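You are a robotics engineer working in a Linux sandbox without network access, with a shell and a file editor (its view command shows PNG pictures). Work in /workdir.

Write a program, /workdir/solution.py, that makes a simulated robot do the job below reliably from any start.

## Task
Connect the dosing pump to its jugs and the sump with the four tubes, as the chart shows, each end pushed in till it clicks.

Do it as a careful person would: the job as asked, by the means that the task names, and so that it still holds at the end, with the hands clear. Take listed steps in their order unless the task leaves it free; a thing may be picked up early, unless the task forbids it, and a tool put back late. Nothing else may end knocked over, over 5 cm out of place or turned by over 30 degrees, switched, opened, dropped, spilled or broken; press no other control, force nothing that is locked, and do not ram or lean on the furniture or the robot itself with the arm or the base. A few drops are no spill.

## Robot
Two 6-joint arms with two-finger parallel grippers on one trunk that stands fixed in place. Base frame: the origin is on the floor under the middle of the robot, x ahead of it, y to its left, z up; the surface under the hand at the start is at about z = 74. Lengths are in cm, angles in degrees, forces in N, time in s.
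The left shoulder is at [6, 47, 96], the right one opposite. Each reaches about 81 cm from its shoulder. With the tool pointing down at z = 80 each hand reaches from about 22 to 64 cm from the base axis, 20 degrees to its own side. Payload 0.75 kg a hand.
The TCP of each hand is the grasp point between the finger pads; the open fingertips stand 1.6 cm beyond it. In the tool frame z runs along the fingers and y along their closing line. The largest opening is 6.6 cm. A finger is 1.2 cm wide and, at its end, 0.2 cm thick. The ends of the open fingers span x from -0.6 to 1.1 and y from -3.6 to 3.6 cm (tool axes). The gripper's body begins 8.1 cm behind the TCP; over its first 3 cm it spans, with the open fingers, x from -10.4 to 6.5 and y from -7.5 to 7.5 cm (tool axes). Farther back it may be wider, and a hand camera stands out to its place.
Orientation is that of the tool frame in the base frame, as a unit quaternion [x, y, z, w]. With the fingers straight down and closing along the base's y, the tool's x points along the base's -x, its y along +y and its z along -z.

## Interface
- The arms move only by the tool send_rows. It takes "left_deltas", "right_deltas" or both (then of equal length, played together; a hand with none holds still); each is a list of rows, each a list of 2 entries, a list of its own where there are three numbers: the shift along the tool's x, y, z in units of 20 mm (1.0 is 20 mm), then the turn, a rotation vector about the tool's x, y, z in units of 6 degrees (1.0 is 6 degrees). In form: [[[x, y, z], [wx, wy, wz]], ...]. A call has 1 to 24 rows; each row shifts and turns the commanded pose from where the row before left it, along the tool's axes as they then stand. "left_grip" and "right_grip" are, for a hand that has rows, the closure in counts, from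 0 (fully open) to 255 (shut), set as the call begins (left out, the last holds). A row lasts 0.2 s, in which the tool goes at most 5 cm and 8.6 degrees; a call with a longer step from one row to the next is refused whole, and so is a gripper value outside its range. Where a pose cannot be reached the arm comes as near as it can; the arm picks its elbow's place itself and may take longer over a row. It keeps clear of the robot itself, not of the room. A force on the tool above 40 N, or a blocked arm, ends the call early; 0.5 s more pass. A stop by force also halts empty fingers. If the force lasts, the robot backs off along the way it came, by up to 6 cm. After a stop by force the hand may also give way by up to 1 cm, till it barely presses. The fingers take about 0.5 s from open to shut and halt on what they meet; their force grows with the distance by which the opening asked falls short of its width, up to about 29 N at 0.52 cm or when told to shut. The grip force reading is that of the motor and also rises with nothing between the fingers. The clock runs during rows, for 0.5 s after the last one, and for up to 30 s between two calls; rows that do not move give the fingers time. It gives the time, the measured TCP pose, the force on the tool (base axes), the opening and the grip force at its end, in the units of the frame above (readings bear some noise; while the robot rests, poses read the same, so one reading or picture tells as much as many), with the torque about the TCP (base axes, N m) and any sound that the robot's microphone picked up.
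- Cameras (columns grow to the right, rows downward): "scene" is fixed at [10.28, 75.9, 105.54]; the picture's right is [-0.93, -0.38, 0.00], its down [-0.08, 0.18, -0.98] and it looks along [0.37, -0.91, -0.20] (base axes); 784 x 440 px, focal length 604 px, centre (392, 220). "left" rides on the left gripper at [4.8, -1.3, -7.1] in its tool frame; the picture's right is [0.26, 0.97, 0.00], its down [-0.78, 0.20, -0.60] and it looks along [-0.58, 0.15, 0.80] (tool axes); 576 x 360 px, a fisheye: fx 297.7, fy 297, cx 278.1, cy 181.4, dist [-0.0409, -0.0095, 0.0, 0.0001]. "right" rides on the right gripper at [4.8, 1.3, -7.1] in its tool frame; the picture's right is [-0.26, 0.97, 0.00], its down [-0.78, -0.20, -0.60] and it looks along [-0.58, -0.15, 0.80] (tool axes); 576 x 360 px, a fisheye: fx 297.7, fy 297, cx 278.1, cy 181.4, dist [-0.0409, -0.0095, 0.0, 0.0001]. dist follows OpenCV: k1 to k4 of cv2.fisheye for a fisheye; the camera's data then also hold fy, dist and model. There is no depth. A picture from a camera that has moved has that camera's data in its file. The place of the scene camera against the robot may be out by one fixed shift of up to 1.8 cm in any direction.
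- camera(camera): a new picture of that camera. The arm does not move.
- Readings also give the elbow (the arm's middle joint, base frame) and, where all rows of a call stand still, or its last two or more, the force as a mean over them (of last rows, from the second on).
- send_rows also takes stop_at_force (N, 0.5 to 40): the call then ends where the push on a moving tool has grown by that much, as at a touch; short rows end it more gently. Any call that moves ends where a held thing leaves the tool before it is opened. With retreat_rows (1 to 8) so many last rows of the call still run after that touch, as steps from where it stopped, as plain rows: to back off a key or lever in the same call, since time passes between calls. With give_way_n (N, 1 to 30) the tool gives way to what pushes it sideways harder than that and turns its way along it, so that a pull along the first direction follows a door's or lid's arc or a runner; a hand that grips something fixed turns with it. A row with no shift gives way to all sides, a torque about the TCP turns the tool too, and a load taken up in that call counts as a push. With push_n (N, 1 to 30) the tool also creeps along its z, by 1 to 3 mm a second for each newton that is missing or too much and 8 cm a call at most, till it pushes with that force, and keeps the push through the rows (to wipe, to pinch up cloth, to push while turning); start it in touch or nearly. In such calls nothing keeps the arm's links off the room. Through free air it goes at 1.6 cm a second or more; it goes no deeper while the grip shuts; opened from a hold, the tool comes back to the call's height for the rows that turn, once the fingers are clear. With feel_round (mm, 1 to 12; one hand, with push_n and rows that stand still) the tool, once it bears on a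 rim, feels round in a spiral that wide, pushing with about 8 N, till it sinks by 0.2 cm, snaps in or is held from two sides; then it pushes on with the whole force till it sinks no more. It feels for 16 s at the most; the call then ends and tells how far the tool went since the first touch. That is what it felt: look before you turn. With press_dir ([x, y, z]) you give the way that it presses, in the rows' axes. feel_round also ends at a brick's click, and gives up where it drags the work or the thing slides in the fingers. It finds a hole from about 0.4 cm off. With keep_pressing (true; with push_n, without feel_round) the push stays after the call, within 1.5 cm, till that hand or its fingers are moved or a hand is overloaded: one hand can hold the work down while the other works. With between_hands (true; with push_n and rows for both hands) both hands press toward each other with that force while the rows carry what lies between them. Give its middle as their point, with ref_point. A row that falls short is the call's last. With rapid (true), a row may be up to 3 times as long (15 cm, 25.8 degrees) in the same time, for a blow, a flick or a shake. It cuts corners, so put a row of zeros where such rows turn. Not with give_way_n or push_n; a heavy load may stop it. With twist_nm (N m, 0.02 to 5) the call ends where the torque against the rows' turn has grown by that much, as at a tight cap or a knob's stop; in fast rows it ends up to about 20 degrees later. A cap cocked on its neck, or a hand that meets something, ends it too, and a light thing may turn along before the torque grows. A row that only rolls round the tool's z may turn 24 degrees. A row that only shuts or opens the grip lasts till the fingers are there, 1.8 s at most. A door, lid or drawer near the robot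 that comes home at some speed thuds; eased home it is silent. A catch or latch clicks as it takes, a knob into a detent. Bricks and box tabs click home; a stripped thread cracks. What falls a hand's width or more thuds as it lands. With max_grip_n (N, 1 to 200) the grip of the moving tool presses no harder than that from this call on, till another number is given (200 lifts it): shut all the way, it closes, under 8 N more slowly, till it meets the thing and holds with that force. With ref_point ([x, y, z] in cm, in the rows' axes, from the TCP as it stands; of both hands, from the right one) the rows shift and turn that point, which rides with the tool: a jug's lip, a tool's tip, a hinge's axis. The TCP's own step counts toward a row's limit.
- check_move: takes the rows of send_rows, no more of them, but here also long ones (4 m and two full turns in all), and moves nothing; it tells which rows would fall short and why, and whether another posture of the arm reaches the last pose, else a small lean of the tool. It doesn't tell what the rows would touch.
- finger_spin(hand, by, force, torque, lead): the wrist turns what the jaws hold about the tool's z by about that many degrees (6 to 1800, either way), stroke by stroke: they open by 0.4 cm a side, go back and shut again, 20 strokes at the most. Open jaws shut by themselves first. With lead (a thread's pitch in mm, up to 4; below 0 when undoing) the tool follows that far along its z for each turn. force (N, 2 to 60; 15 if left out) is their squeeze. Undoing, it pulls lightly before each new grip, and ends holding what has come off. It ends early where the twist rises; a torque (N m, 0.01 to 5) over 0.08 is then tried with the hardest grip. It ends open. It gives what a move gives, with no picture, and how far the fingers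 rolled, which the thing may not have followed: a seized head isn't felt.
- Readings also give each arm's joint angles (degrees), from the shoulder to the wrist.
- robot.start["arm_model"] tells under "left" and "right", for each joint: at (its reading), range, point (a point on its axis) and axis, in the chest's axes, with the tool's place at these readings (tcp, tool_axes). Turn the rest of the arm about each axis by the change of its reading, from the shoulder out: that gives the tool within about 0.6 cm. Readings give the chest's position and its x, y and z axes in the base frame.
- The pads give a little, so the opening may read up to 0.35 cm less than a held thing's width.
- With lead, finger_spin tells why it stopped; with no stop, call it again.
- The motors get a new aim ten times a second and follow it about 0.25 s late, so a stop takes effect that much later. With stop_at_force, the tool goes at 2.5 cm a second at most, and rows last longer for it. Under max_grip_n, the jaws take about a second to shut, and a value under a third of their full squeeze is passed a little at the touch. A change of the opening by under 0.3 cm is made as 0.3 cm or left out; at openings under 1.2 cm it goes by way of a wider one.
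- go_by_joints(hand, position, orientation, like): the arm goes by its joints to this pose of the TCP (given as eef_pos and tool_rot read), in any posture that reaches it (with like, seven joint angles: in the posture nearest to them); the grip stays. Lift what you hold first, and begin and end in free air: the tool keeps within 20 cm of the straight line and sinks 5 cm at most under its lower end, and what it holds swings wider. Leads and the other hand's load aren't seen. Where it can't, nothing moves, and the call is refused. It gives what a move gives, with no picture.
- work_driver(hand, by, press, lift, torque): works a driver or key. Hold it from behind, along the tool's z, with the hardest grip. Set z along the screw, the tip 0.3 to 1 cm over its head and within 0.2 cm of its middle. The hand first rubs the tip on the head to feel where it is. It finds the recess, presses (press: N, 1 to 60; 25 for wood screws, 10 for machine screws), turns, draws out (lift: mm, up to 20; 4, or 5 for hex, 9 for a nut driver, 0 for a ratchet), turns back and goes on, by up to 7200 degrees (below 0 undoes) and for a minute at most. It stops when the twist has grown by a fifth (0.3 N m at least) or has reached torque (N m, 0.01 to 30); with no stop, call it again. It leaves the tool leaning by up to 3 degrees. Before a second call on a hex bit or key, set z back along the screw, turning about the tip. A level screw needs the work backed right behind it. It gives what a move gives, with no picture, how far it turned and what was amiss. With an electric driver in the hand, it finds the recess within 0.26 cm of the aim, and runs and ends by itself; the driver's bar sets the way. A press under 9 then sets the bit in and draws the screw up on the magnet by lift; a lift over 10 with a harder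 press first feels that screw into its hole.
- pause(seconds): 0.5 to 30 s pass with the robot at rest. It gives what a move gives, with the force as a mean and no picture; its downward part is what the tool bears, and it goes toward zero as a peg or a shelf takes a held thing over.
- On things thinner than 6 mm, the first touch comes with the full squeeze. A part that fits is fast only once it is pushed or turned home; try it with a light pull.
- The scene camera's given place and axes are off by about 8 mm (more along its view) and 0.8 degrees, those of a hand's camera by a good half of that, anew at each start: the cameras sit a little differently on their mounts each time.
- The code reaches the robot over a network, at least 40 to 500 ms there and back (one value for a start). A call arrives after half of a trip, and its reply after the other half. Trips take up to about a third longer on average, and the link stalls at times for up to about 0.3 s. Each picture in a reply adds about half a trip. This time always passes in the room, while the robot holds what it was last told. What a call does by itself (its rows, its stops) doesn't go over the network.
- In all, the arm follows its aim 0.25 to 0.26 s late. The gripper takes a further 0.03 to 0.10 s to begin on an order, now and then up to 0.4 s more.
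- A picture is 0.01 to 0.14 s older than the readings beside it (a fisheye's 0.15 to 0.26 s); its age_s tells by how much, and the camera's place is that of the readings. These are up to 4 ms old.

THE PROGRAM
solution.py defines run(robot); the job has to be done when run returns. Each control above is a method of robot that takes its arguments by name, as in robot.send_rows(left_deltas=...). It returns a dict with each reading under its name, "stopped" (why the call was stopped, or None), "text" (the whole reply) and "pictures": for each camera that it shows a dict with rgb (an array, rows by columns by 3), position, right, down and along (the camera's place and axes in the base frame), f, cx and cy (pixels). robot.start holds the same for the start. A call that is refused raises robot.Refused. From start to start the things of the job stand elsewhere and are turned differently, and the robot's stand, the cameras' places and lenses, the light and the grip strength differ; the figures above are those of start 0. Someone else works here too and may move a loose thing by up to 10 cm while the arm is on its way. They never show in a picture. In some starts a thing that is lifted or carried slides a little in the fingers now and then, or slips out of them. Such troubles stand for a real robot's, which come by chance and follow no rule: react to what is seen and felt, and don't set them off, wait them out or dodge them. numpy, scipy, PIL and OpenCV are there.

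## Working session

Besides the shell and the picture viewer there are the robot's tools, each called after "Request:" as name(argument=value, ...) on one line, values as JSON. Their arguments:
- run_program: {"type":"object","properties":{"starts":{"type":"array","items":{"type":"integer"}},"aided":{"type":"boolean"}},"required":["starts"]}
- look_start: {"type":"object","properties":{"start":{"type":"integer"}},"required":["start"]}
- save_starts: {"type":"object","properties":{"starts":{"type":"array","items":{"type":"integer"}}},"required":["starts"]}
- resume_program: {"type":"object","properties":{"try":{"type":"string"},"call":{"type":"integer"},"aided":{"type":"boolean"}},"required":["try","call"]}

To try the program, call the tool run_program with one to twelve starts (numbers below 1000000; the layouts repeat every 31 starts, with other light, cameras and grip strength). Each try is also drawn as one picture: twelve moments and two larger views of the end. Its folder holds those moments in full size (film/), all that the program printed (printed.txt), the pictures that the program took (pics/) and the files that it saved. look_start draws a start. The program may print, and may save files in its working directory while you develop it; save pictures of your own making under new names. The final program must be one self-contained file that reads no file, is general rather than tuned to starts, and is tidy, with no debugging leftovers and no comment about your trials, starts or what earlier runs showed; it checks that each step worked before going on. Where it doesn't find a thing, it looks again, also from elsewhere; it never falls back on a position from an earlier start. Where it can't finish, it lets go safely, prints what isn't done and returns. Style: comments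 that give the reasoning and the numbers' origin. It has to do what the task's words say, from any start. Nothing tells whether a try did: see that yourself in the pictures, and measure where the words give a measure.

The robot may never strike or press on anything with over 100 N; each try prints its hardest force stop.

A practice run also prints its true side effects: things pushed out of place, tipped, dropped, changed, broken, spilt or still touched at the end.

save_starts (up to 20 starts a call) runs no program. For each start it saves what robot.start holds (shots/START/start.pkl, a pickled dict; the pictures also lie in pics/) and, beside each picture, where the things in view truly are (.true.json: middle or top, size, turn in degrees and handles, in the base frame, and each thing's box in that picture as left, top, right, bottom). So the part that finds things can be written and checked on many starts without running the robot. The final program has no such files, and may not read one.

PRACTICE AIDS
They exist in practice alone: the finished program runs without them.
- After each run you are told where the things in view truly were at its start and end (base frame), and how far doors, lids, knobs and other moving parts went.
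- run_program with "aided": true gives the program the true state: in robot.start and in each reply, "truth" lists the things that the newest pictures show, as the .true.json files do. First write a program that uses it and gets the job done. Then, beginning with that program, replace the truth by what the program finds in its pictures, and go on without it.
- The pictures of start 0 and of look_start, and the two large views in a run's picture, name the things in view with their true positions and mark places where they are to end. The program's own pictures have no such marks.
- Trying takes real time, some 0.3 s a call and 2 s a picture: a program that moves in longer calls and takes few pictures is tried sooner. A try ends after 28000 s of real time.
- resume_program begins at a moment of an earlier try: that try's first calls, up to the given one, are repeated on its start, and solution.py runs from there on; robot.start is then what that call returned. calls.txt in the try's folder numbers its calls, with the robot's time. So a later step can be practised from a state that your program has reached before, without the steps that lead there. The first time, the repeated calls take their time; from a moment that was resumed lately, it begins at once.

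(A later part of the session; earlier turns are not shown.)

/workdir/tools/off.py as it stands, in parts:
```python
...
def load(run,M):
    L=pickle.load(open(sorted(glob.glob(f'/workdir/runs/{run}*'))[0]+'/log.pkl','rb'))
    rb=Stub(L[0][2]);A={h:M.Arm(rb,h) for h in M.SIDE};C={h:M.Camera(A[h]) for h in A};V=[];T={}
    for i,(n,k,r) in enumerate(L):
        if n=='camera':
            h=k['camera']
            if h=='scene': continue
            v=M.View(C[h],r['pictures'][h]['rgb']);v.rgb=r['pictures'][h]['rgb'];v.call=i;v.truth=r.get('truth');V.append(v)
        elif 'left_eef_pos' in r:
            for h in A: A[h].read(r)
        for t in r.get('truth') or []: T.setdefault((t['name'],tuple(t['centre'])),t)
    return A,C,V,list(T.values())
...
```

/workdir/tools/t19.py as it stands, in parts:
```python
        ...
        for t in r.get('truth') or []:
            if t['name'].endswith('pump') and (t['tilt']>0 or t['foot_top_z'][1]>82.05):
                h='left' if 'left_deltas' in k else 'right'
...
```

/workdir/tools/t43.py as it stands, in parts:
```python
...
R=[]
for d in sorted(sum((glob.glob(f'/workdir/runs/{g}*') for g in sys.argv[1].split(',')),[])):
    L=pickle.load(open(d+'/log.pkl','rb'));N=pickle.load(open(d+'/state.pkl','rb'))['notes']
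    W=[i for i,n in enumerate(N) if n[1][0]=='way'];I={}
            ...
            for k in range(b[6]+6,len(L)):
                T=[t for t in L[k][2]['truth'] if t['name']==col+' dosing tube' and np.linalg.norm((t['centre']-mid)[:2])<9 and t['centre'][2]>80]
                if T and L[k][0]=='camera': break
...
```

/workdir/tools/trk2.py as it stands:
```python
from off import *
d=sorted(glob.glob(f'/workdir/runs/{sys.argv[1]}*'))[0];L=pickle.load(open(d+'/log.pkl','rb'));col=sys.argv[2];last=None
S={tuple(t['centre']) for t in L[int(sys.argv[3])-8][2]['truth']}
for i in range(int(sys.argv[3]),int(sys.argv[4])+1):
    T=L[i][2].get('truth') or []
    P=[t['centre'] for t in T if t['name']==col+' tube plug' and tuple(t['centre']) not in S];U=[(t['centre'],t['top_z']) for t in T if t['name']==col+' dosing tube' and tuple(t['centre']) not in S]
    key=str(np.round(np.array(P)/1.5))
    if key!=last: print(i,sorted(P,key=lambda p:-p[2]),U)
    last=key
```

View /workdir/v/a.png

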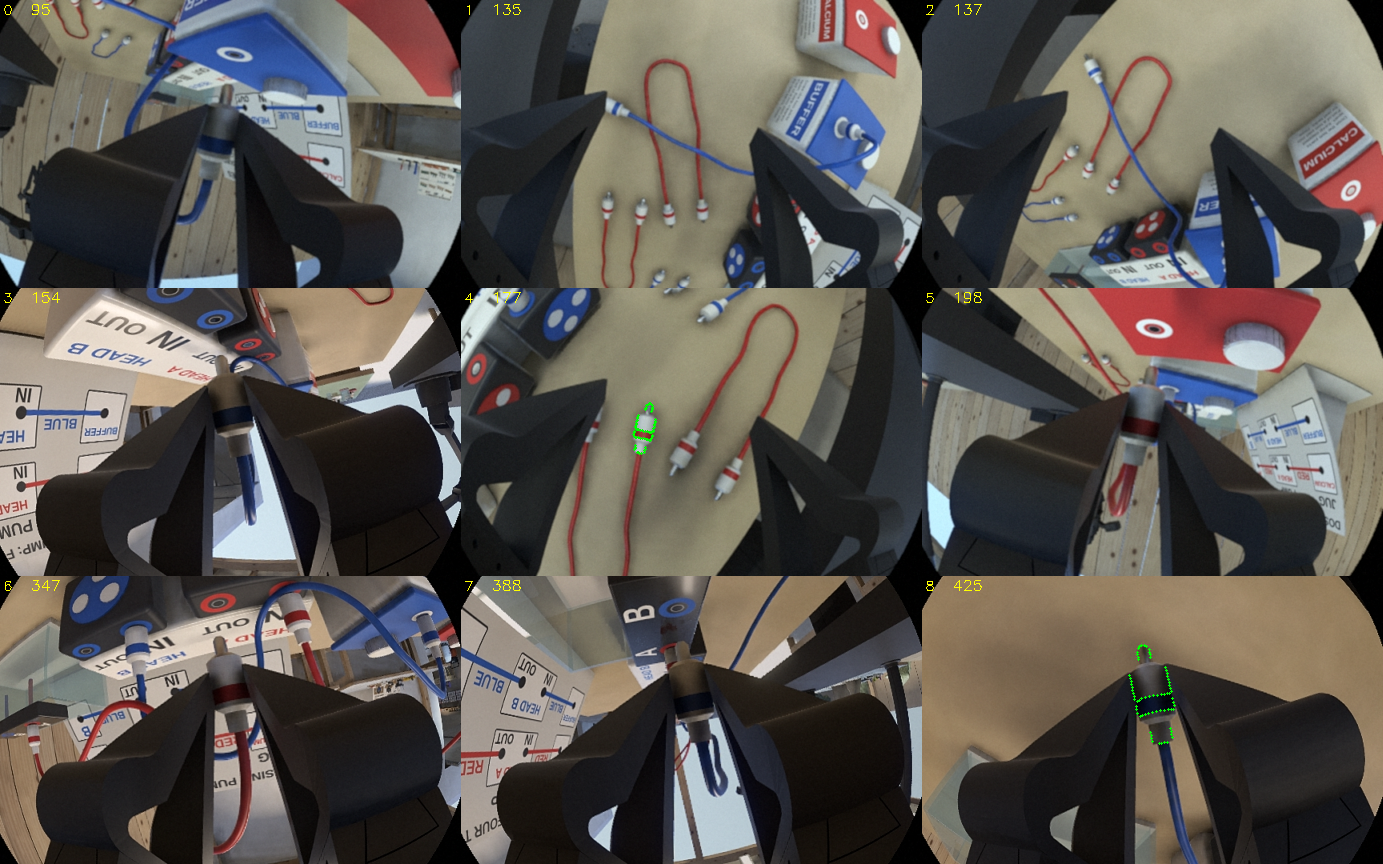

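```bash
cd /workdir/tools; cat > t44.py <<'EOF'
"""top of each tube once its first plug is in, and at the end"""
from off import *
for d in sorted(sum((glob.glob(f'/workdir/runs/{g}*') for g in sys.argv[1].split(',')),[])):
    L=pickle.load(open(d+'/log.pkl','rb'));N=pickle.load(open(d+'/state.pkl','rb'))['notes'];out=[]
    W=[i for i,n in enumerate(N) if n[1][0]=='way']
    for a,b in zip(W,W[1:]+[len(N)]):
        seg=N[a:b];pr=[n for n in seg if n[1][0]=='press' and 'snap' in n[1][4]]
        if not pr: continue
        w=seg[0][1][2];c=pr[0][0];h=w[1];col=[n for n in seg if n[2]][0][2][0]
        p=np.array(L[c][2][h+'_eef_pos'])
        for k in range(c+3,len(L)):
            T=[t for t in L[k][2]['truth'] if t['name']==col+' dosing tube' and t['foot_top_z'][1]>84 and np.linalg.norm((t['centre']-p)[:2])<15]
            if T: break
        if T: out.append('%.0f%s'%(min(T,key=lambda t:np.linalg.norm((t['centre']-p)[:2]))['foot_top_z'][1],'' if 'pump' in seg[0][1][1] else '(%d)'%sum(n[1][0]=='hang' for n in seg)))
    print(d.split('/')[-1][1:].replace('start',''),' '.join(out).replace('(5)',''),end=' | ')
EOF
python t44.py 025,027,028
```

```text
Traceback (most recent call last):
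  File "/workdir/tools/t44.py", line 12, in <module>
    T=[t for t in L[k][2]['truth'] if t['name']==col+' dosing tube' and t['foot_top_z'][1]>84 and np.linalg.norm((t['centre']-p)[:2])<15]
                                                                        ~^^^^^^^^^^^^^^
KeyError: 'foot_top_z'
```

```bash
cd /workdir/tools; cat trk2.py | tail -5; python - <<'EOF'
from off import *
L=pickle.load(open('/workdir/runs/028_start166/log.pkl','rb'))
print([t for t in L[135][2]['truth'] if 'dosing tube' in t['name']])
EOF
```

```text
    T=L[i][2].get('truth') or []
    P=[t['centre'] for t in T if t['name']==col+' tube plug' and tuple(t['centre']) not in S];U=[(t['centre'],t['top_z']) for t in T if t['name']==col+' dosing tube' and tuple(t['centre']) not in S]
    key=str(np.round(np.array(P)/1.5))
    if key!=last: print(i,sorted(P,key=lambda p:-p[2]),U)
    last=key
[{'name': 'red dosing tube', 'centre': [31.7, 0.1, 74.4], 'corners': [[37.3, -8.0, 74.8], [30.8, 7.9, 74.2], [27.1, 6.6, 74.2], [33.0, -9.6, 74.8]], 'top_z': 74.8}, {'name': 'blue dosing tube', 'centre': [39.4, 0.9, 80.8], 'corners': [[44.1, -1.5, 77.7], [46.0, 6.7, 87.6], [25.7, 1.2, 75.1], [25.7, 1.2, 75.1]], 'top_z': 90.3}, {'name': 'red dosing tube', 'centre': [27.7, -22.8, 74.4], 'corners': [[29.6, -31.0, 74.2], [29.8, -13.2, 74.8], [25.2, -13.3, 74.8], [26.2, -30.8, 74.2]], 'top_z': 74.8}, {'name': 'blue dosing tube', 'centre': [34.6, -36.1, 74.4], 'corners': [[38.8, -27.2, 74.8], [34.4, -26.2, 74.8], [31.3, -43.7, 74.2], [34.5, -44.5, 74.2]], 'top_z': 74.8}]
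```

```bash
cd /workdir && ls && wc -l src/*.py && cat dev_solution.py && cat tools/build.py
```

```text
dev_solution.py
final.py
held.pkl
pics
runs
shots
solution.py
src
src_021
src_023
src_025
src_027
start0
tools
v
  303 src/p1_arm.py
  409 src/p2_see.py
  173 src/p3_map.py
  314 src/p4_room.py
  545 src/p5_job.py
 1744 total
import sys;sys.path.insert(0,'/workdir/tools');sys.path.insert(0,'/workdir/src')
import dbg,p5_job
def run(robot): dbg.harness(p5_job,robot)
import re
parts=[open(f'/workdir/src/{p}.py').read() for p in ('p1_arm','p2_see','p3_map','p4_room','p5_job')]
s='\n\n'.join('\n'.join(l for l in p.splitlines() if '# PART' not in l and '# DEBUG' not in l).strip()+'\n' for p in parts)
assert 'note(' not in s
open('/workdir/final.py','w').write(s);compile(s,'final','exec');print(len(s.splitlines()),'lines')
```

```bash
cd /workdir && cat src/p1_arm.py src/p2_see.py
```

```text
import copy

import cv2
import numpy as np
from scipy.spatial.transform import Rotation

# ---------------------------------------------------------------------------------------
# Geometry and kinematics (cm and radians)
# ---------------------------------------------------------------------------------------

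UP = np.array([0.0, 0.0, 1.0])
ORIGIN = np.zeros(3)
TABLE = 74.0
SIDE = {"left": 1, "right": -1}
SHOULDER = {"left": np.array([6.0, 47.0, 96.0]), "right": np.array([6.0, -47.0, 96.0])}

# Link sizes and joint ranges as robot.start["arm_model"] gives them. The third of the
# seven joint readings is a locked joint and is left out.
UPPER_ARM = np.array([5.955, 0.0, 30.0])
FOREARM = 30.0
HAND = 19.975
JOINT_MIN = np.radians([-175, -104, 2, -175, -105, -175])
JOINT_MAX = np.radians([175, 70, 178, 175, 126, 175])
FINGERS_DOWN = np.diag([-1.0, 1.0, -1.0])


def unit(v):
    return v / np.linalg.norm(v, axis=-1, keepdims=True)


def ramp(x, low, high):
    """0 below low, 1 above high, linear between."""
    return np.clip((x - low) / (high - low), 0, 1)


def wrap(angle):
    return (angle + np.pi) % (2 * np.pi) - np.pi


def rot_x(a):
    c, s = np.cos(a), np.sin(a)
    return np.array([[1, 0, 0], [0, c, -s], [0, s, c]])


def rot_y(a):
    c, s = np.cos(a), np.sin(a)
    return np.array([[c, 0, s], [0, 1, 0], [-s, 0, c]])


def rot_z(a):
    c, s = np.cos(a), np.sin(a)
    return np.array([[c, -s, 0], [s, c, 0], [0, 0, 1]])


def turn(vector):
    """The rotation matrix of a rotation vector."""
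    return cv2.Rodrigues(np.asarray(vector, float))[0]


def turn_vector(matrix):
    return Rotation.from_matrix(matrix).as_rotvec()


def heading(degrees):
    """The level direction that many degrees to the left of straight ahead."""
    return rot_z(np.radians(degrees))[:, 0]


def bearing(v):
    return np.degrees(np.arctan2(v[1], v[0]))


def forward(hand, q):
    """TCP position and tool axes at the joint angles q."""
    upper = rot_z(q[0]) @ rot_y(q[1])
    fore = upper @ rot_y(q[2])
    tool = fore @ rot_z(q[3]) @ rot_y(q[4]) @ rot_z(q[5])
    return SHOULDER[hand] + upper @ UPPER_ARM + fore[:, 2] * FOREARM + tool[:, 2] * HAND, tool


def inverse(hand, position, axes):
    """Joint angles for a pose, or None. The elbow is up and the wrist always bent the same
    way, so that no move has to pass through the straight, singular wrist."""
    wrist = position - HAND * axes[:, 2] - SHOULDER[hand]
    upper = np.linalg.norm(UPPER_ARM)
    crank = np.arctan2(UPPER_ARM[0], UPPER_ARM[2])
    cosine = (wrist @ wrist - upper ** 2 - FOREARM ** 2) / (2 * upper * FOREARM)
    if abs(cosine) > 1:
        return None
    bend = np.arccos(cosine)
    waist = np.arctan2(wrist[1], wrist[0])
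    shoulder = (np.arctan2(np.hypot(wrist[0], wrist[1]), wrist[2]) - crank
                - np.arctan2(FOREARM * np.sin(bend), upper + FOREARM * cosine))
    elbow = bend + crank
    m = (rot_z(waist) @ rot_y(shoulder + elbow)).T @ axes
    return np.array([waist, shoulder, elbow, np.arctan2(m[1, 2], m[0, 2]),
                     np.arccos(np.clip(m[2, 2], -1, 1)), np.arctan2(m[2, 1], -m[2, 0])])


def jacobian(hand, q, point=ORIGIN):
    """How a point of the tool shifts (cm) and the tool turns for each radian of each joint."""
    upper = rot_z(q[0]) @ rot_y(q[1])
    fore = upper @ rot_y(q[2])
    position, tool = forward(hand, q)
    elbow = SHOULDER[hand] + upper @ UPPER_ARM
    wrist = position - HAND * tool[:, 2]
    axes = np.array([UP, upper[:, 1], upper[:, 1], fore[:, 2], (fore @ rot_z(q[3]))[:, 1], tool[:, 2]])
    pivots = np.array([SHOULDER[hand], SHOULDER[hand], elbow, wrist, wrist, wrist])
    return np.vstack([np.cross(axes, position + tool @ point - pivots).T, axes.T])


def joint_margin(q):
    """Degrees left to the nearest joint stop, the straight wrist, the stretched elbow, or the
    elbow folded so far that the hand meets its own shoulder."""
    if q is None:
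        return -180.0
    room = [*(q - JOINT_MIN), *(JOINT_MAX - q), q[4] - np.radians(8), q[2] - np.radians(22), np.radians(156) - q[2]]
    return np.degrees(min(room))


# ---------------------------------------------------------------------------------------
# One arm
# ---------------------------------------------------------------------------------------

# Friction lets each joint rest anywhere in a band round its aim. These are the bands' widths,
# where they lie under the arm's own weight, and the joints' stiffness (N m per radian), as
# the joint and force readings show them.
BAND = np.radians([0.55, 1.15, 0.9, 0.35, 0.25, 0.8])
BAND_MIDDLE = np.radians([0.0, -0.5, -0.3, 0.0, -0.3, 0.0])
STIFFNESS = np.array([90.0, 215.0, 180.0, 50.0, 100.0, 10.0])


class Trouble(Exception):
    """A step did not work; the message says which."""


class Arm:
    """Moves one arm in true coordinates, allowing for its calibration and its friction."""

    def __init__(self, robot, hand):
        self.robot, self.hand, self.side = robot, hand, SIDE[hand]
        # Joint offsets (6), the camera's shift (3) and turn (3) on its mount, the stand's shift (3).
        self.errors = np.zeros(15)
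        self.band_middle = BAND_MIDDLE.copy()
        self.heard = ""
        self.read(robot.start)
        self.take_measured_as_command()

    def read(self, reply):
        """Joint readings come in steps of 0.1 degrees, the TCP in steps of 0.1 mm: fuse them."""
        hand = self.hand
        self.read_position = np.array(reply[hand + "_eef_pos"])
        self.read_axes = Rotation.from_quat(reply[hand + "_tool_rot"]).as_matrix()
        q = np.radians(reply[hand + "_joint angles"])[[0, 1, 3, 4, 5, 6]]
        q *= [-self.side, 1, 1, -self.side, 1, -self.side]
        position, axes = forward(hand, q)
        miss = np.r_[self.read_position - position, turn_vector(self.read_axes @ axes.T)]
        weight = np.repeat([1 / 0.005, 1 / 0.0007], 3)
        system = np.vstack([jacobian(hand, q) * weight[:, None], np.eye(6) / 0.0005])
        self.q = q + np.linalg.lstsq(system, np.r_[miss * weight, np.zeros(6)], rcond=None)[0]
        self.opening = reply[hand + "_grip_width"]
        self.force = np.array(reply[hand + "_wrist_force"])  # DEBUG

    def take_measured_as_command(self):
        self.command = self.q.copy()
        self.command_position, self.command_axes = self.read_position, self.read_axes

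    def pose(self, point=ORIGIN, q=None):
        """Where a point of the tool truly is, and the tool's true axes."""
        position, axes = forward(self.hand, (self.q if q is None else q) + self.errors[:6])
        return position + self.errors[12:] + axes @ point, axes

    def joints_for(self, position, axes, point=ORIGIN):
        """The joint readings at which that point of the tool truly has this pose, or None."""
        q = inverse(self.hand, position - axes @ point - self.errors[12:], axes)
        return None if q is None else q - self.errors[:6]

    def send(self, poses, grip=None, free=True, **options):
        """Plays commanded poses as rows. In free air, the joints that moved show one edge of
        their friction band, which keeps the estimate of the band up to date."""
        before = self.q
        if grip is not None:
            options[self.hand + "_grip"] = int(np.clip(255 * (1 - grip / 6.6), 0, 255))
        for first in range(0, len(poses), 24):
            rows = []
            for position, axes in poses[first:first + 24]:
                # The robot takes shifts in steps of 0.1 mm, so the rest is carried over.
                shift = np.round(self.command_axes.T @ (position - self.command_position), 2)
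                spin = np.degrees(turn_vector(self.command_axes.T @ axes))
                rows.append([(shift / 2).tolist(), (spin / 6).tolist()])
                self.command_position = self.command_position + self.command_axes @ shift
                self.command_axes = axes
            try:
                reply = self.robot.send_rows(**{self.hand + "_deltas": rows}, **options)
            except self.robot.Refused as refusal:
                self.take_measured_as_command()
                raise Trouble(f"a move of the {self.hand} arm was refused: {refusal}")
            self.read(reply)
            self.heard += " ".join(line for line in reply["text"].splitlines() if "heard" in line)
            if reply["stopped"] or "out of reach" in reply["text"]:
                self.take_measured_as_command()
                raise Trouble(f"the {self.hand} arm stopped: {reply['stopped'] or 'out of reach'}")
        self.command = inverse(self.hand, self.command_position, self.command_axes)
        if free:
            lead, moved = self.command - self.q, self.q - before
            trust = np.select([abs(moved) > 0.02, abs(moved) > 0.002], [1.0, 0.6])
            middle = self.band_middle + trust * (lead - np.sign(moved) * BAND / 2 - self.band_middle)
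            self.band_middle = np.clip(middle, lead - BAND / 2 - 0.001, lead + BAND / 2 + 0.001)

    def follow(self, commands, step=3.6, rest=1, **options):
        """Goes through a list of joint aims in rows of at most step cm and 7.5 degrees."""
        poses, last = [], self.command
        for command in commands:
            count = 1
            while True:
                part = [forward(self.hand, last + (command - last) * t) for t in np.linspace(0, 1, count + 1)]
                if all(np.linalg.norm(b[0] - a[0]) <= step and np.trace(a[1].T @ b[1]) > 1 + 2 * np.cos(0.13)
                       for a, b in zip(part, part[1:])) and abs(command - last).max() < 0.2 * count:
                    break
                count += 1
            poses += part[1:]
            last = command
        self.send(poses + poses[-1:] * rest, **options)

    def aim_for(self, q, sense):
        """The aim at which the joints, going in this sense, come to rest at q."""
        return q + self.band_middle + np.clip(sense / 0.003, -1, 1) * BAND / 2

    def route(self, start, goal, point, bow=ORIGIN):
        """Joint angles from start to goal that keep a point of the tool on a straight line (or
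        on an arch, that far off it), while the wrist turns the way its joints allow."""
        (a, _), (b, _) = self.pose(point, start), self.pose(point, goal)
        count = int(max(np.linalg.norm(b - a) / 3.0, abs(goal - start).max() / 0.12)) + 1
        path = []
        for t in np.linspace(0, 1, count + 1)[1:]:
            q = start + (goal - start) * t
            target = a + (b - a) * t + np.array(bow) * np.sin(np.pi * t)
            for _ in range(4):
                # Damped steps of the three large joints stay smooth near the end of the reach.
                j = jacobian(self.hand, q, point)[:3, :3]
                q[:3] += np.linalg.solve(j.T @ j + 9 * np.eye(3), j.T @ (target - self.pose(point, q)[0]))
            q[2] = max(q[2], min(start[2], goal[2], np.radians(22)))
            path.append(q)
        return path

    def travel(self, path, **options):
        previous = path[-2] if len(path) > 1 else self.q
        aims = [q + self.band_middle for q in path[:-1]] + [self.aim_for(path[-1], path[-1] - previous)]
        self.follow(aims, **options)

    def move(self, position, axes, point=ORIGIN, **options):
        goal = self.joints_for(position, axes, point)
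        if joint_margin(goal) < 0:
            raise Trouble(f"the {self.hand} arm cannot reach {np.round(position)}")
        self.travel(self.route(self.q, goal, point), **options)

    def nudge(self, target, point, step=0.6, rest=1, **options):
        """A fine move of a point of the tool. Any change of the commanded orientation stirs the
        wrist by some tenths of a degree, so only the position is commanded, and chosen such
        that the joints, with their friction bands, end with the point on the target."""
        wrist_jacobian = jacobian(self.hand, self.q, np.array([0, 0, -HAND]))[:3, :3]
        wanted, expected, best = self.q.copy(), self.q, None
        for damping in (1, 1, 1, 0.5, 0.5, 0.5, 0.5, 0.5):
            wanted[:3] += damping * np.linalg.solve(wrist_jacobian, target - self.pose(point, expected)[0])
            sense = (wanted - self.q) / 0.0006
            aim = wanted + self.band_middle + np.where(abs(sense) > 1, np.sign(sense), 0.6 * sense) * BAND / 2
            position, axes = forward(self.hand, aim)
            position = position + (self.command_axes - axes)[:, 2] * HAND
            aim = inverse(self.hand, position, self.command_axes) - self.band_middle
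            expected = np.clip(self.q, aim - BAND / 2, aim + BAND / 2)
            miss = np.linalg.norm((target - self.pose(point, expected)[0]) * [1, 1, 0.5])
            if best is None or miss < best[0]:
                best = miss, position
        way = best[1] - self.command_position
        count = int(np.linalg.norm(way) / step) + 1
        poses = [(self.command_position + way * (i + 1) / count, self.command_axes) for i in range(count)]
        self.send(poses + poses[-1:] * rest, **options)

    def press(self, position, axes, point, force):
        """Holds a pose and pushes with a force (N, mostly down). The arm is far softer one way than
        another, so each joint is wound up by its own share of the load; a plain move
        downward would push sideways nearly as hard as down."""
        q = self.joints_for(position, axes, point)
        sense = self.joints_for(position - UP, axes, point) - q
        torque = jacobian(self.hand, q, point)[:3].T @ force / 100
        self.follow([self.aim_for(q, sense) + torque / STIFFNESS], step=0.4, rest=3, free=False)

    def relax(self, **options):
        """Takes the load off by aiming at where the joints are."""
        self.follow([self.q + self.band_middle], step=0.8, free=False, **options)

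    def set_grip(self, opening):
        self.send([(self.command_position, self.command_axes)] * 4, grip=opening, free=False)


def grasp_axes(along, across, lean):
    """Tool axes for holding a plug whose pin points `along`: the fingers point `across` it,
    leaning by `lean` degrees toward the pin, which lies on the camera's side."""
    c, s = np.cos(np.radians(lean)), np.sin(np.radians(lean))
    x, z = along * c - across * s, along * s + across * c
    return np.column_stack([x, np.cross(z, x), z])


from p1_arm import *  # PART

# ---------------------------------------------------------------------------------------
# Pictures
# ---------------------------------------------------------------------------------------

COLOURS = ("red", "blue")
# The table top's colour ratios in white light; they give each camera's white balance.
TABLE_TINT = np.array([1.0, 0.885, 0.735])


def sample(image, pixels):
    """Bilinear look-up of any array of pixels; zero outside the picture."""
    flat = pixels.reshape(-1, 2).astype(np.float32)
    padded = np.vstack([flat, np.zeros((-len(flat) % 512, 2), np.float32)]).reshape(-1, 512, 2)
    values = cv2.remap(image, padded, None, cv2.INTER_LINEAR)
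    return values.reshape((-1,) + image.shape[2:])[:len(flat)].reshape(pixels.shape[:-1] + image.shape[2:])
< truncated lines 321-443 >
... (1 + ((misses - slopes @ step) / scale) ** 2)
        step = np.linalg.solve(slopes.T @ (slopes * w[:, None]) + prior_slopes.T @ prior_slopes,
                               slopes.T @ (w * misses) + prior_slopes.T @ prior_misses)
    return step


# ---------------------------------------------------------------------------------------
# Ports: flat rings round a hole, white on a jug's coloured lid, else coloured on black
# ---------------------------------------------------------------------------------------

RING_OUTER, RING_INNER = 1.1, 0.58
JUG_TOP, PUMP_TOP, SUMP_TOP = 84.5, 81.9, 84.55


def fit_ring(views, colour, on_jug, centre, spread, reaches=(3, 2, 1.5, 1.5)):
    """Fits both edges of a ring in one or more views; spread is how far the centre may move
    along x, y and z. Returns the centre and the share of edge points that agree."""
    angles = np.linspace(0, 2 * np.pi, 48, endpoint=False)
    radial = np.tile(np.column_stack([np.cos(angles), np.sin(angles), 0 * angles]), (2, 1))
    radii, outward = np.repeat([RING_OUTER, RING_INNER], 48), np.repeat([1, -1], 48)
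    prior = np.diag(1 / np.r_[spread, 0.3])
    # The unknowns: the centre's shift and how many pixels blur widens the ring by.
    state = np.zeros(4)
    for reach in reaches:
        rows, misses, weights = [], [], []
        points = centre + state[:3] + radial * radii[:, None]
        for view in views:
            normals, slopes = view.normals(points, np.cross(UP, radial), radial * outward[:, None])
            offset, steepness = find_edges(view.tint[colour] * (-1 if on_jug else 1), view.project(points),
                                           normals, reach)
            rows.append(np.column_stack([np.einsum("ni,nij->nj", normals, slopes), np.ones(96)]))
            misses.append(offset - state[3])
            weights.append(ramp(steepness / max(np.percentile(steepness, 80), 4), 0.2, 0.6))
        rows, misses, weights = map(np.concatenate, (rows, misses, weights))
        step = robust_step(rows, misses, weights / 0.6 ** 2, prior, -prior @ state, 0.3 * reach)
        state += step
    return centre + state[:3], np.mean((weights > 0.5) & (abs(misses - rows @ step) < 0.6))


def find_rings(view, low=(33, -56), high=(72, 50)):
    """All rings between two corners, as (colour, on a jug, centre). The picture is flattened
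    onto a plane between the heights of the ports and matched against a ring."""
    scale, height = 8, (PUMP_TOP + JUG_TOP) / 2
    x, y = np.meshgrid(*(np.arange(a, b, 1 / scale) for a, b in zip(low, high)), indexing="ij")
    plane = np.stack([x, y, np.full_like(x, height)], -1)
    pixels = view.project(plane).astype(np.float32)
    # Seen flatter than 20 degrees or from over 45 cm, a ring is only a few pixels thick.
    distance = np.linalg.norm(plane - view.centre, axis=-1)
    usable = (view.centre[2] - height > 0.34 * distance) & (distance < 45)
    radius = np.hypot(*np.mgrid[-12:13, -12:13]) / scale
    disc, ring = radius <= 1.5, (radius >= RING_INNER) & (radius <= RING_OUTER)
    around, core = disc & (radius > 1.27), (radius > 0.7) & (radius < 1.0)

    def mean(image, mask):
        return cv2.filter2D(image, -1, (mask / mask.sum()).astype(np.float32))

    light = cv2.remap(view.image.max(2), pixels, None, cv2.INTER_LINEAR)
    pale = cv2.remap(view.pale, pixels, None, cv2.INTER_LINEAR)
    looks_right = {True: mean(pale, core) > 1.3 * np.maximum(mean(pale, around), mean(pale, radius < 0.45)),
                   False: mean(light, around) < 1.1 * mean(light, core)}
    found = []
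    for colour in COLOURS:
        tint = cv2.remap(np.maximum(view.tint[colour], 0), pixels, None, cv2.INTER_LINEAR)
        deviation = np.sqrt(np.maximum(mean(tint ** 2, disc) - mean(tint, disc) ** 2, 0) + 9)
        for on_jug in (True, False):
            pattern = ~ring & (radius > 0.4) if on_jug else ring
            pattern = cv2.GaussianBlur(pattern.astype(np.float32), (0, 0), 1.1)
            pattern = (pattern - pattern[disc].mean()) * disc / pattern[disc].std() / disc.sum()
            score = cv2.filter2D(tint, -1, pattern) / deviation * usable * looks_right[on_jug]
            for i, j in zip(*np.nonzero((score > 0.55) & (score >= cv2.dilate(score, np.ones((13, 13)))))):
                centre, share = fit_ring([view], colour, on_jug, plane[i, j], (3, 3, 3))
                if share > 0.6:
                    found.append((colour, on_jug, centre))
    return found


# ---------------------------------------------------------------------------------------
# Plugs: a metal pin, a white body with a coloured band, a white tail and the tube
# ---------------------------------------------------------------------------------------

# Places along the plug's axis from the middle of its band, and radii, measured in close-ups.
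PIN_TIP, BODY_FRONT, BAND_HALF, SHOULDER_AT, TAIL_END = 2.63, 1.72, 0.3, -0.65, -1.49
BODY_RADIUS, TAIL_RADIUS, PIN_RADIUS = 0.75, 0.4, 0.26


class Plug:
    """A plug's colour, the middle of its band and the way its pin points."""

    def __init__(self, colour, centre, axis, score=1.0):
        self.colour, self.centre, self.axis, self.score = colour, centre, axis, score

    def at(self, along):
        return self.centre + self.axis * along

    @property
    def dip(self):
        return np.arcsin(-self.axis[2])

    def moved(self, position, axes):
        return Plug(self.colour, position + axes @ self.centre, axes @ self.axis, self.score)


def rest_height(dip):
    """The band's height over the table when the plug dips by this angle, on its body or pin."""
    return max(BODY_RADIUS * np.cos(dip) + (BODY_FRONT - 0.15) * np.sin(dip),
               PIN_RADIUS + (PIN_TIP - PIN_RADIUS) * np.sin(dip))


def find_plugs(view, colour, dips=(0,), floor=TABLE, near=None, least=0.4):
    """Plugs resting on a floor, best first. Each coloured pixel beside a white one is tried as
    the band, with every heading and dip (degrees), against the look of a plug."""
    coloured = view.coloured[colour]
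    rows, columns = np.nonzero((coloured > 0.35) & (cv2.dilate(view.white, np.ones((15, 15))) > 0.6))
    pixels = np.column_stack([columns, rows]).astype(float)
    pixels = pixels[view.rays(pixels)[:, 2] < -0.4]
    spots = view.on_plane(pixels, floor + 1.4)
    keep = (spots[:, 0] > 15) & (spots[:, 0] < 75) & (abs(spots[:, 1]) < 60)
    if near is not None:
        keep &= np.linalg.norm((spots - near[0])[:, :2], axis=1) < near[1]
    if not keep.any():
        return []
    pixels = pixels[keep][np.unique(np.round(spots[keep, :2] / 0.17), axis=0, return_index=True)[1]]

    def patch(places, angles, radius):
        return [(s, radius * np.sin(np.radians(a)), radius * np.cos(np.radians(a)) - BODY_RADIUS)
                for s in places for a in angles]

    parts = [patch([0], [-45, -20, 0, 20, 45], 0.75), patch([0.7, 1.05, 1.4], [-40, 0, 40], 0.75),
             patch([-0.5], [-25, 0, 25], 0.68) + patch([-1.05], [0], 0.35), patch([-1.9, -2.3], [0], 0.2),
             patch([0, 0.6, 1.2], [-90, 90], 1.15)]
    ends, template = np.cumsum([len(part) for part in parts])[:-1], np.concatenate(parts)
    looks = np.dstack([coloured, view.white]).astype(np.float32)
    best = [(0.0, None, None)] * len(pixels)
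    for dip in np.radians(dips):
        height = floor + rest_height(dip)
        spots = view.on_plane(pixels, height + 0.6)
        toward, slopes = unit(view.centre - spots), view.slopes(spots)
        for angle in range(0, 360, 10):
            axis = heading(angle) * np.cos(dip) - UP * np.sin(dip)
            facing = unit(toward - np.outer(toward @ axis, axis))
            frame = slopes @ np.stack([np.broadcast_to(axis, facing.shape), np.cross(axis, facing), facing], -1)
            seen = sample(looks, pixels[:, None] + template @ frame.transpose(0, 2, 1))
            band, body, tail, tube, beside = (part.mean(1) for part in np.split(seen, ends, 1))
            score = (band[:, 0] * body[:, 1] ** 1.5 * (0.25 + 0.75 * tail[:, 1]) * (1 - tail[:, 0])
                     * (0.4 + 0.6 * tube[:, 0]) * (1 - 0.8 * beside.sum(1).clip(0, 1)))
            for i in np.nonzero(score > least)[0]:
                if score[i] > best[i][0]:
                    ray = spots[i] - BODY_RADIUS * facing[i] - view.centre
                    best[i] = score[i], view.centre + ray * (height - view.centre[2]) / ray[2], axis
    plugs = []
    for score, centre, axis in sorted((b for b in best if b[0]), key=lambda b: -b[0]):
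        if all(np.linalg.norm(view.project(centre) - view.project(p.centre))
               > 1.2 * view.camera.focal[0] / np.linalg.norm(centre - view.centre) for p in plugs):
            plugs.append(Plug(colour, centre, axis, score))
    return plugs


def plug_edges(view, plug):
    """The plug's edges as a view sees them: for each kind the map that falls across them,
    their points, tangents and outward directions."""
    axis, toward = plug.axis, view.centre - plug.centre
    level = toward - (toward @ axis) * axis
    facing = unit(level)
    side = np.cross(axis, facing)

    def arcs(along, radius, span, count, sense):
        angles = np.radians(np.linspace(-span, span, count))[:, None]
        return (plug.at(along) + radius * (facing * np.cos(angles) + side * np.sin(angles)),
                side * np.cos(angles) - facing * np.sin(angles), np.tile(axis * sense, (count, 1)))

    def flanks(first, last, radius, count):
        cosine = radius / np.linalg.norm(level)
        sense = np.repeat([1, -1], count)[:, None]
        along = np.tile(np.linspace(first, last, count), 2)[:, None]
        return (plug.at(along) + radius * (facing * cosine + side * sense * np.sqrt(1 - cosine ** 2)),
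                np.tile(axis, (2 * count, 1)), side * sense)

    ball = plug.at(PIN_TIP - PIN_RADIUS)
    sight = unit(view.centre - ball)
    ahead = unit(axis - (axis @ sight) * sight)
    angles = np.radians([-40, -20, 0, 20, 40])[:, None]
    rim = ahead * np.cos(angles) + np.cross(sight, ahead) * np.sin(angles)
    tint = view.tint[plug.colour]
    return [(tint, *arcs(BAND_HALF, BODY_RADIUS, 60, 11, 1)),
            (tint, *arcs(-BAND_HALF, BODY_RADIUS, 60, 11, -1)),
            (tint, *flanks(-0.15, 0.15, BODY_RADIUS, 3)),
            (view.pale, *flanks(0.45, 1.45, BODY_RADIUS, 9)),
            (tint, *arcs(TAIL_END, TAIL_RADIUS, 22, 4, 1)),
            (view.image, *flanks(-1.35, -1.0, TAIL_RADIUS, 4)),
            (view.image, *flanks(2.05, 2.4, PIN_RADIUS, 4)),
            (view.image, ball + PIN_RADIUS * rim, np.cross(sight, rim), rim)]


def fit_plug(views, plug, up, spread, reaches=(4, 3, 2, 1.5, 1.5)):
    """Fits a plug's edges in one or more views. spread says how far it may shift (cm) along
    its axis, sideways and along `up`, and swing (degrees) sideways and along `up`. The score
    of the result is the share of edge points that agree."""
    sideways = unit(np.cross(up, plug.axis))
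    frame = np.column_stack([plug.axis, sideways, np.cross(plug.axis, sideways)])
    prior = np.diag(1 / np.r_[spread[:3], np.radians(spread[3:]), 0.3, 0.3])
    # The unknowns: shift, swing, and how many pixels blur widens the band and the body by.
    state = np.zeros(7)

    def fitted():
        return Plug(plug.colour, plug.centre + frame @ state[:3], unit(frame @ np.r_[1, state[3:5]]))

    for reach in reaches:
        rows, misses, weights, now = [], [], [], fitted()
        for view in views:
            for kind, (image, points, tangents, outward) in enumerate(plug_edges(view, now)):
                normals, slopes = view.normals(points, tangents, outward)
                offset, steepness = find_edges(image, view.project(points), normals, reach)
                shift = np.einsum("ni,nij->nj", normals, slopes)
                swing = np.cross(points - now.centre, shift) @ np.column_stack([frame[:, 2], -frame[:, 1]])
                blur = np.tile([image is view.tint[plug.colour], image is view.pale], (len(points), 1))
                rows.append(np.column_stack([shift @ frame, swing, blur]))
                misses.append(offset - blur @ state[5:])
                weights.append(ramp(steepness, 2, 8))
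        rows, misses, weights = map(np.concatenate, (rows, misses, weights))
        step = robust_step(rows, misses, weights / 0.7 ** 2, prior, -prior @ state, 0.35 * reach)
        state += step
    result = fitted()
    result.score = np.mean((weights > 0.5) & (abs(misses - rows @ step) < 0.9))
    return result


def settle(view, plug):
    """Refines a plug in one view and slides it along the line of sight till it rests on the table."""
    plug = fit_plug([view], plug, UP, (0.5, 0.5, 0.5, 20, 20), (3, 2, 1.5))
    ray, height = plug.centre - view.centre, TABLE + rest_height(max(0, plug.dip))
    return Plug(plug.colour, view.centre + ray * (height - view.centre[2]) / ray[2], plug.axis)


def triangulate(views, plugs):
    """The plug that two views show as these two, or None if their lines of sight do not meet."""
    eyes = np.array([view.centre for view in views])
    rays = unit(np.array([plug.centre for plug in plugs]) - eyes)
    lengths = np.linalg.lstsq(rays.T * [1, -1], eyes[1] - eyes[0], rcond=None)[0]
    ends = eyes + rays * lengths[:, None]
    if np.linalg.norm(ends[0] - ends[1]) > 0.6 or not 0.2 < ends[0][2] - TABLE < 12:
        return None
    # The axis lies in one plane through each camera.
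    planes = unit(np.cross(rays, [plug.axis for plug in plugs]))
    axis = np.linalg.solve(planes.T @ planes + 0.03 * np.eye(3), plugs[0].axis + plugs[1].axis)
    return Plug(plugs[0].colour, ends.mean(0), unit(axis))


def see_plugs(views, colour, around):
    """Plugs in any attitude, within 30 cm of a place, that the last view and an earlier one agree on."""
    for view in views:
        if colour not in view.plugs:
            view.plugs[colour] = [settle(view, plug) for plug in find_plugs(
                view, colour, (0, 20, 35, 50, 65), near=(around, 30), least=0.3)[:6]]
    found = []
    for other in views[:-1]:
        pair = [views[-1], other]
        ours, theirs = (view.plugs[colour] for view in pair)
        for guess in ours + theirs + [triangulate(pair, (a, b)) for a in ours for b in theirs]:
            if guess is not None:
                plug = fit_plug(pair, guess, UP, (0.6, 0.6, 0.6, 20, 20), (6, 4, 3, 2, 1.5, 1.5))
                hover = plug.centre[2] - TABLE - rest_height(max(0, plug.dip))
                if plug.score > 0.55 and hover > -0.6:
                    found.append((plug.score - 0.1 * min(abs(hover), 2), plug))
    plugs = []
    for _, plug in sorted(found, key=lambda entry: -entry[0]):
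        # Two plugs side by side also seem to meet at a false height, on the same lines of sight.
        if all(unit(plug.centre - view.centre) @ unit(known.centre - view.centre) < 0.999
               for known in plugs for view in views):
            plugs.append(plug)
    return plugs
```

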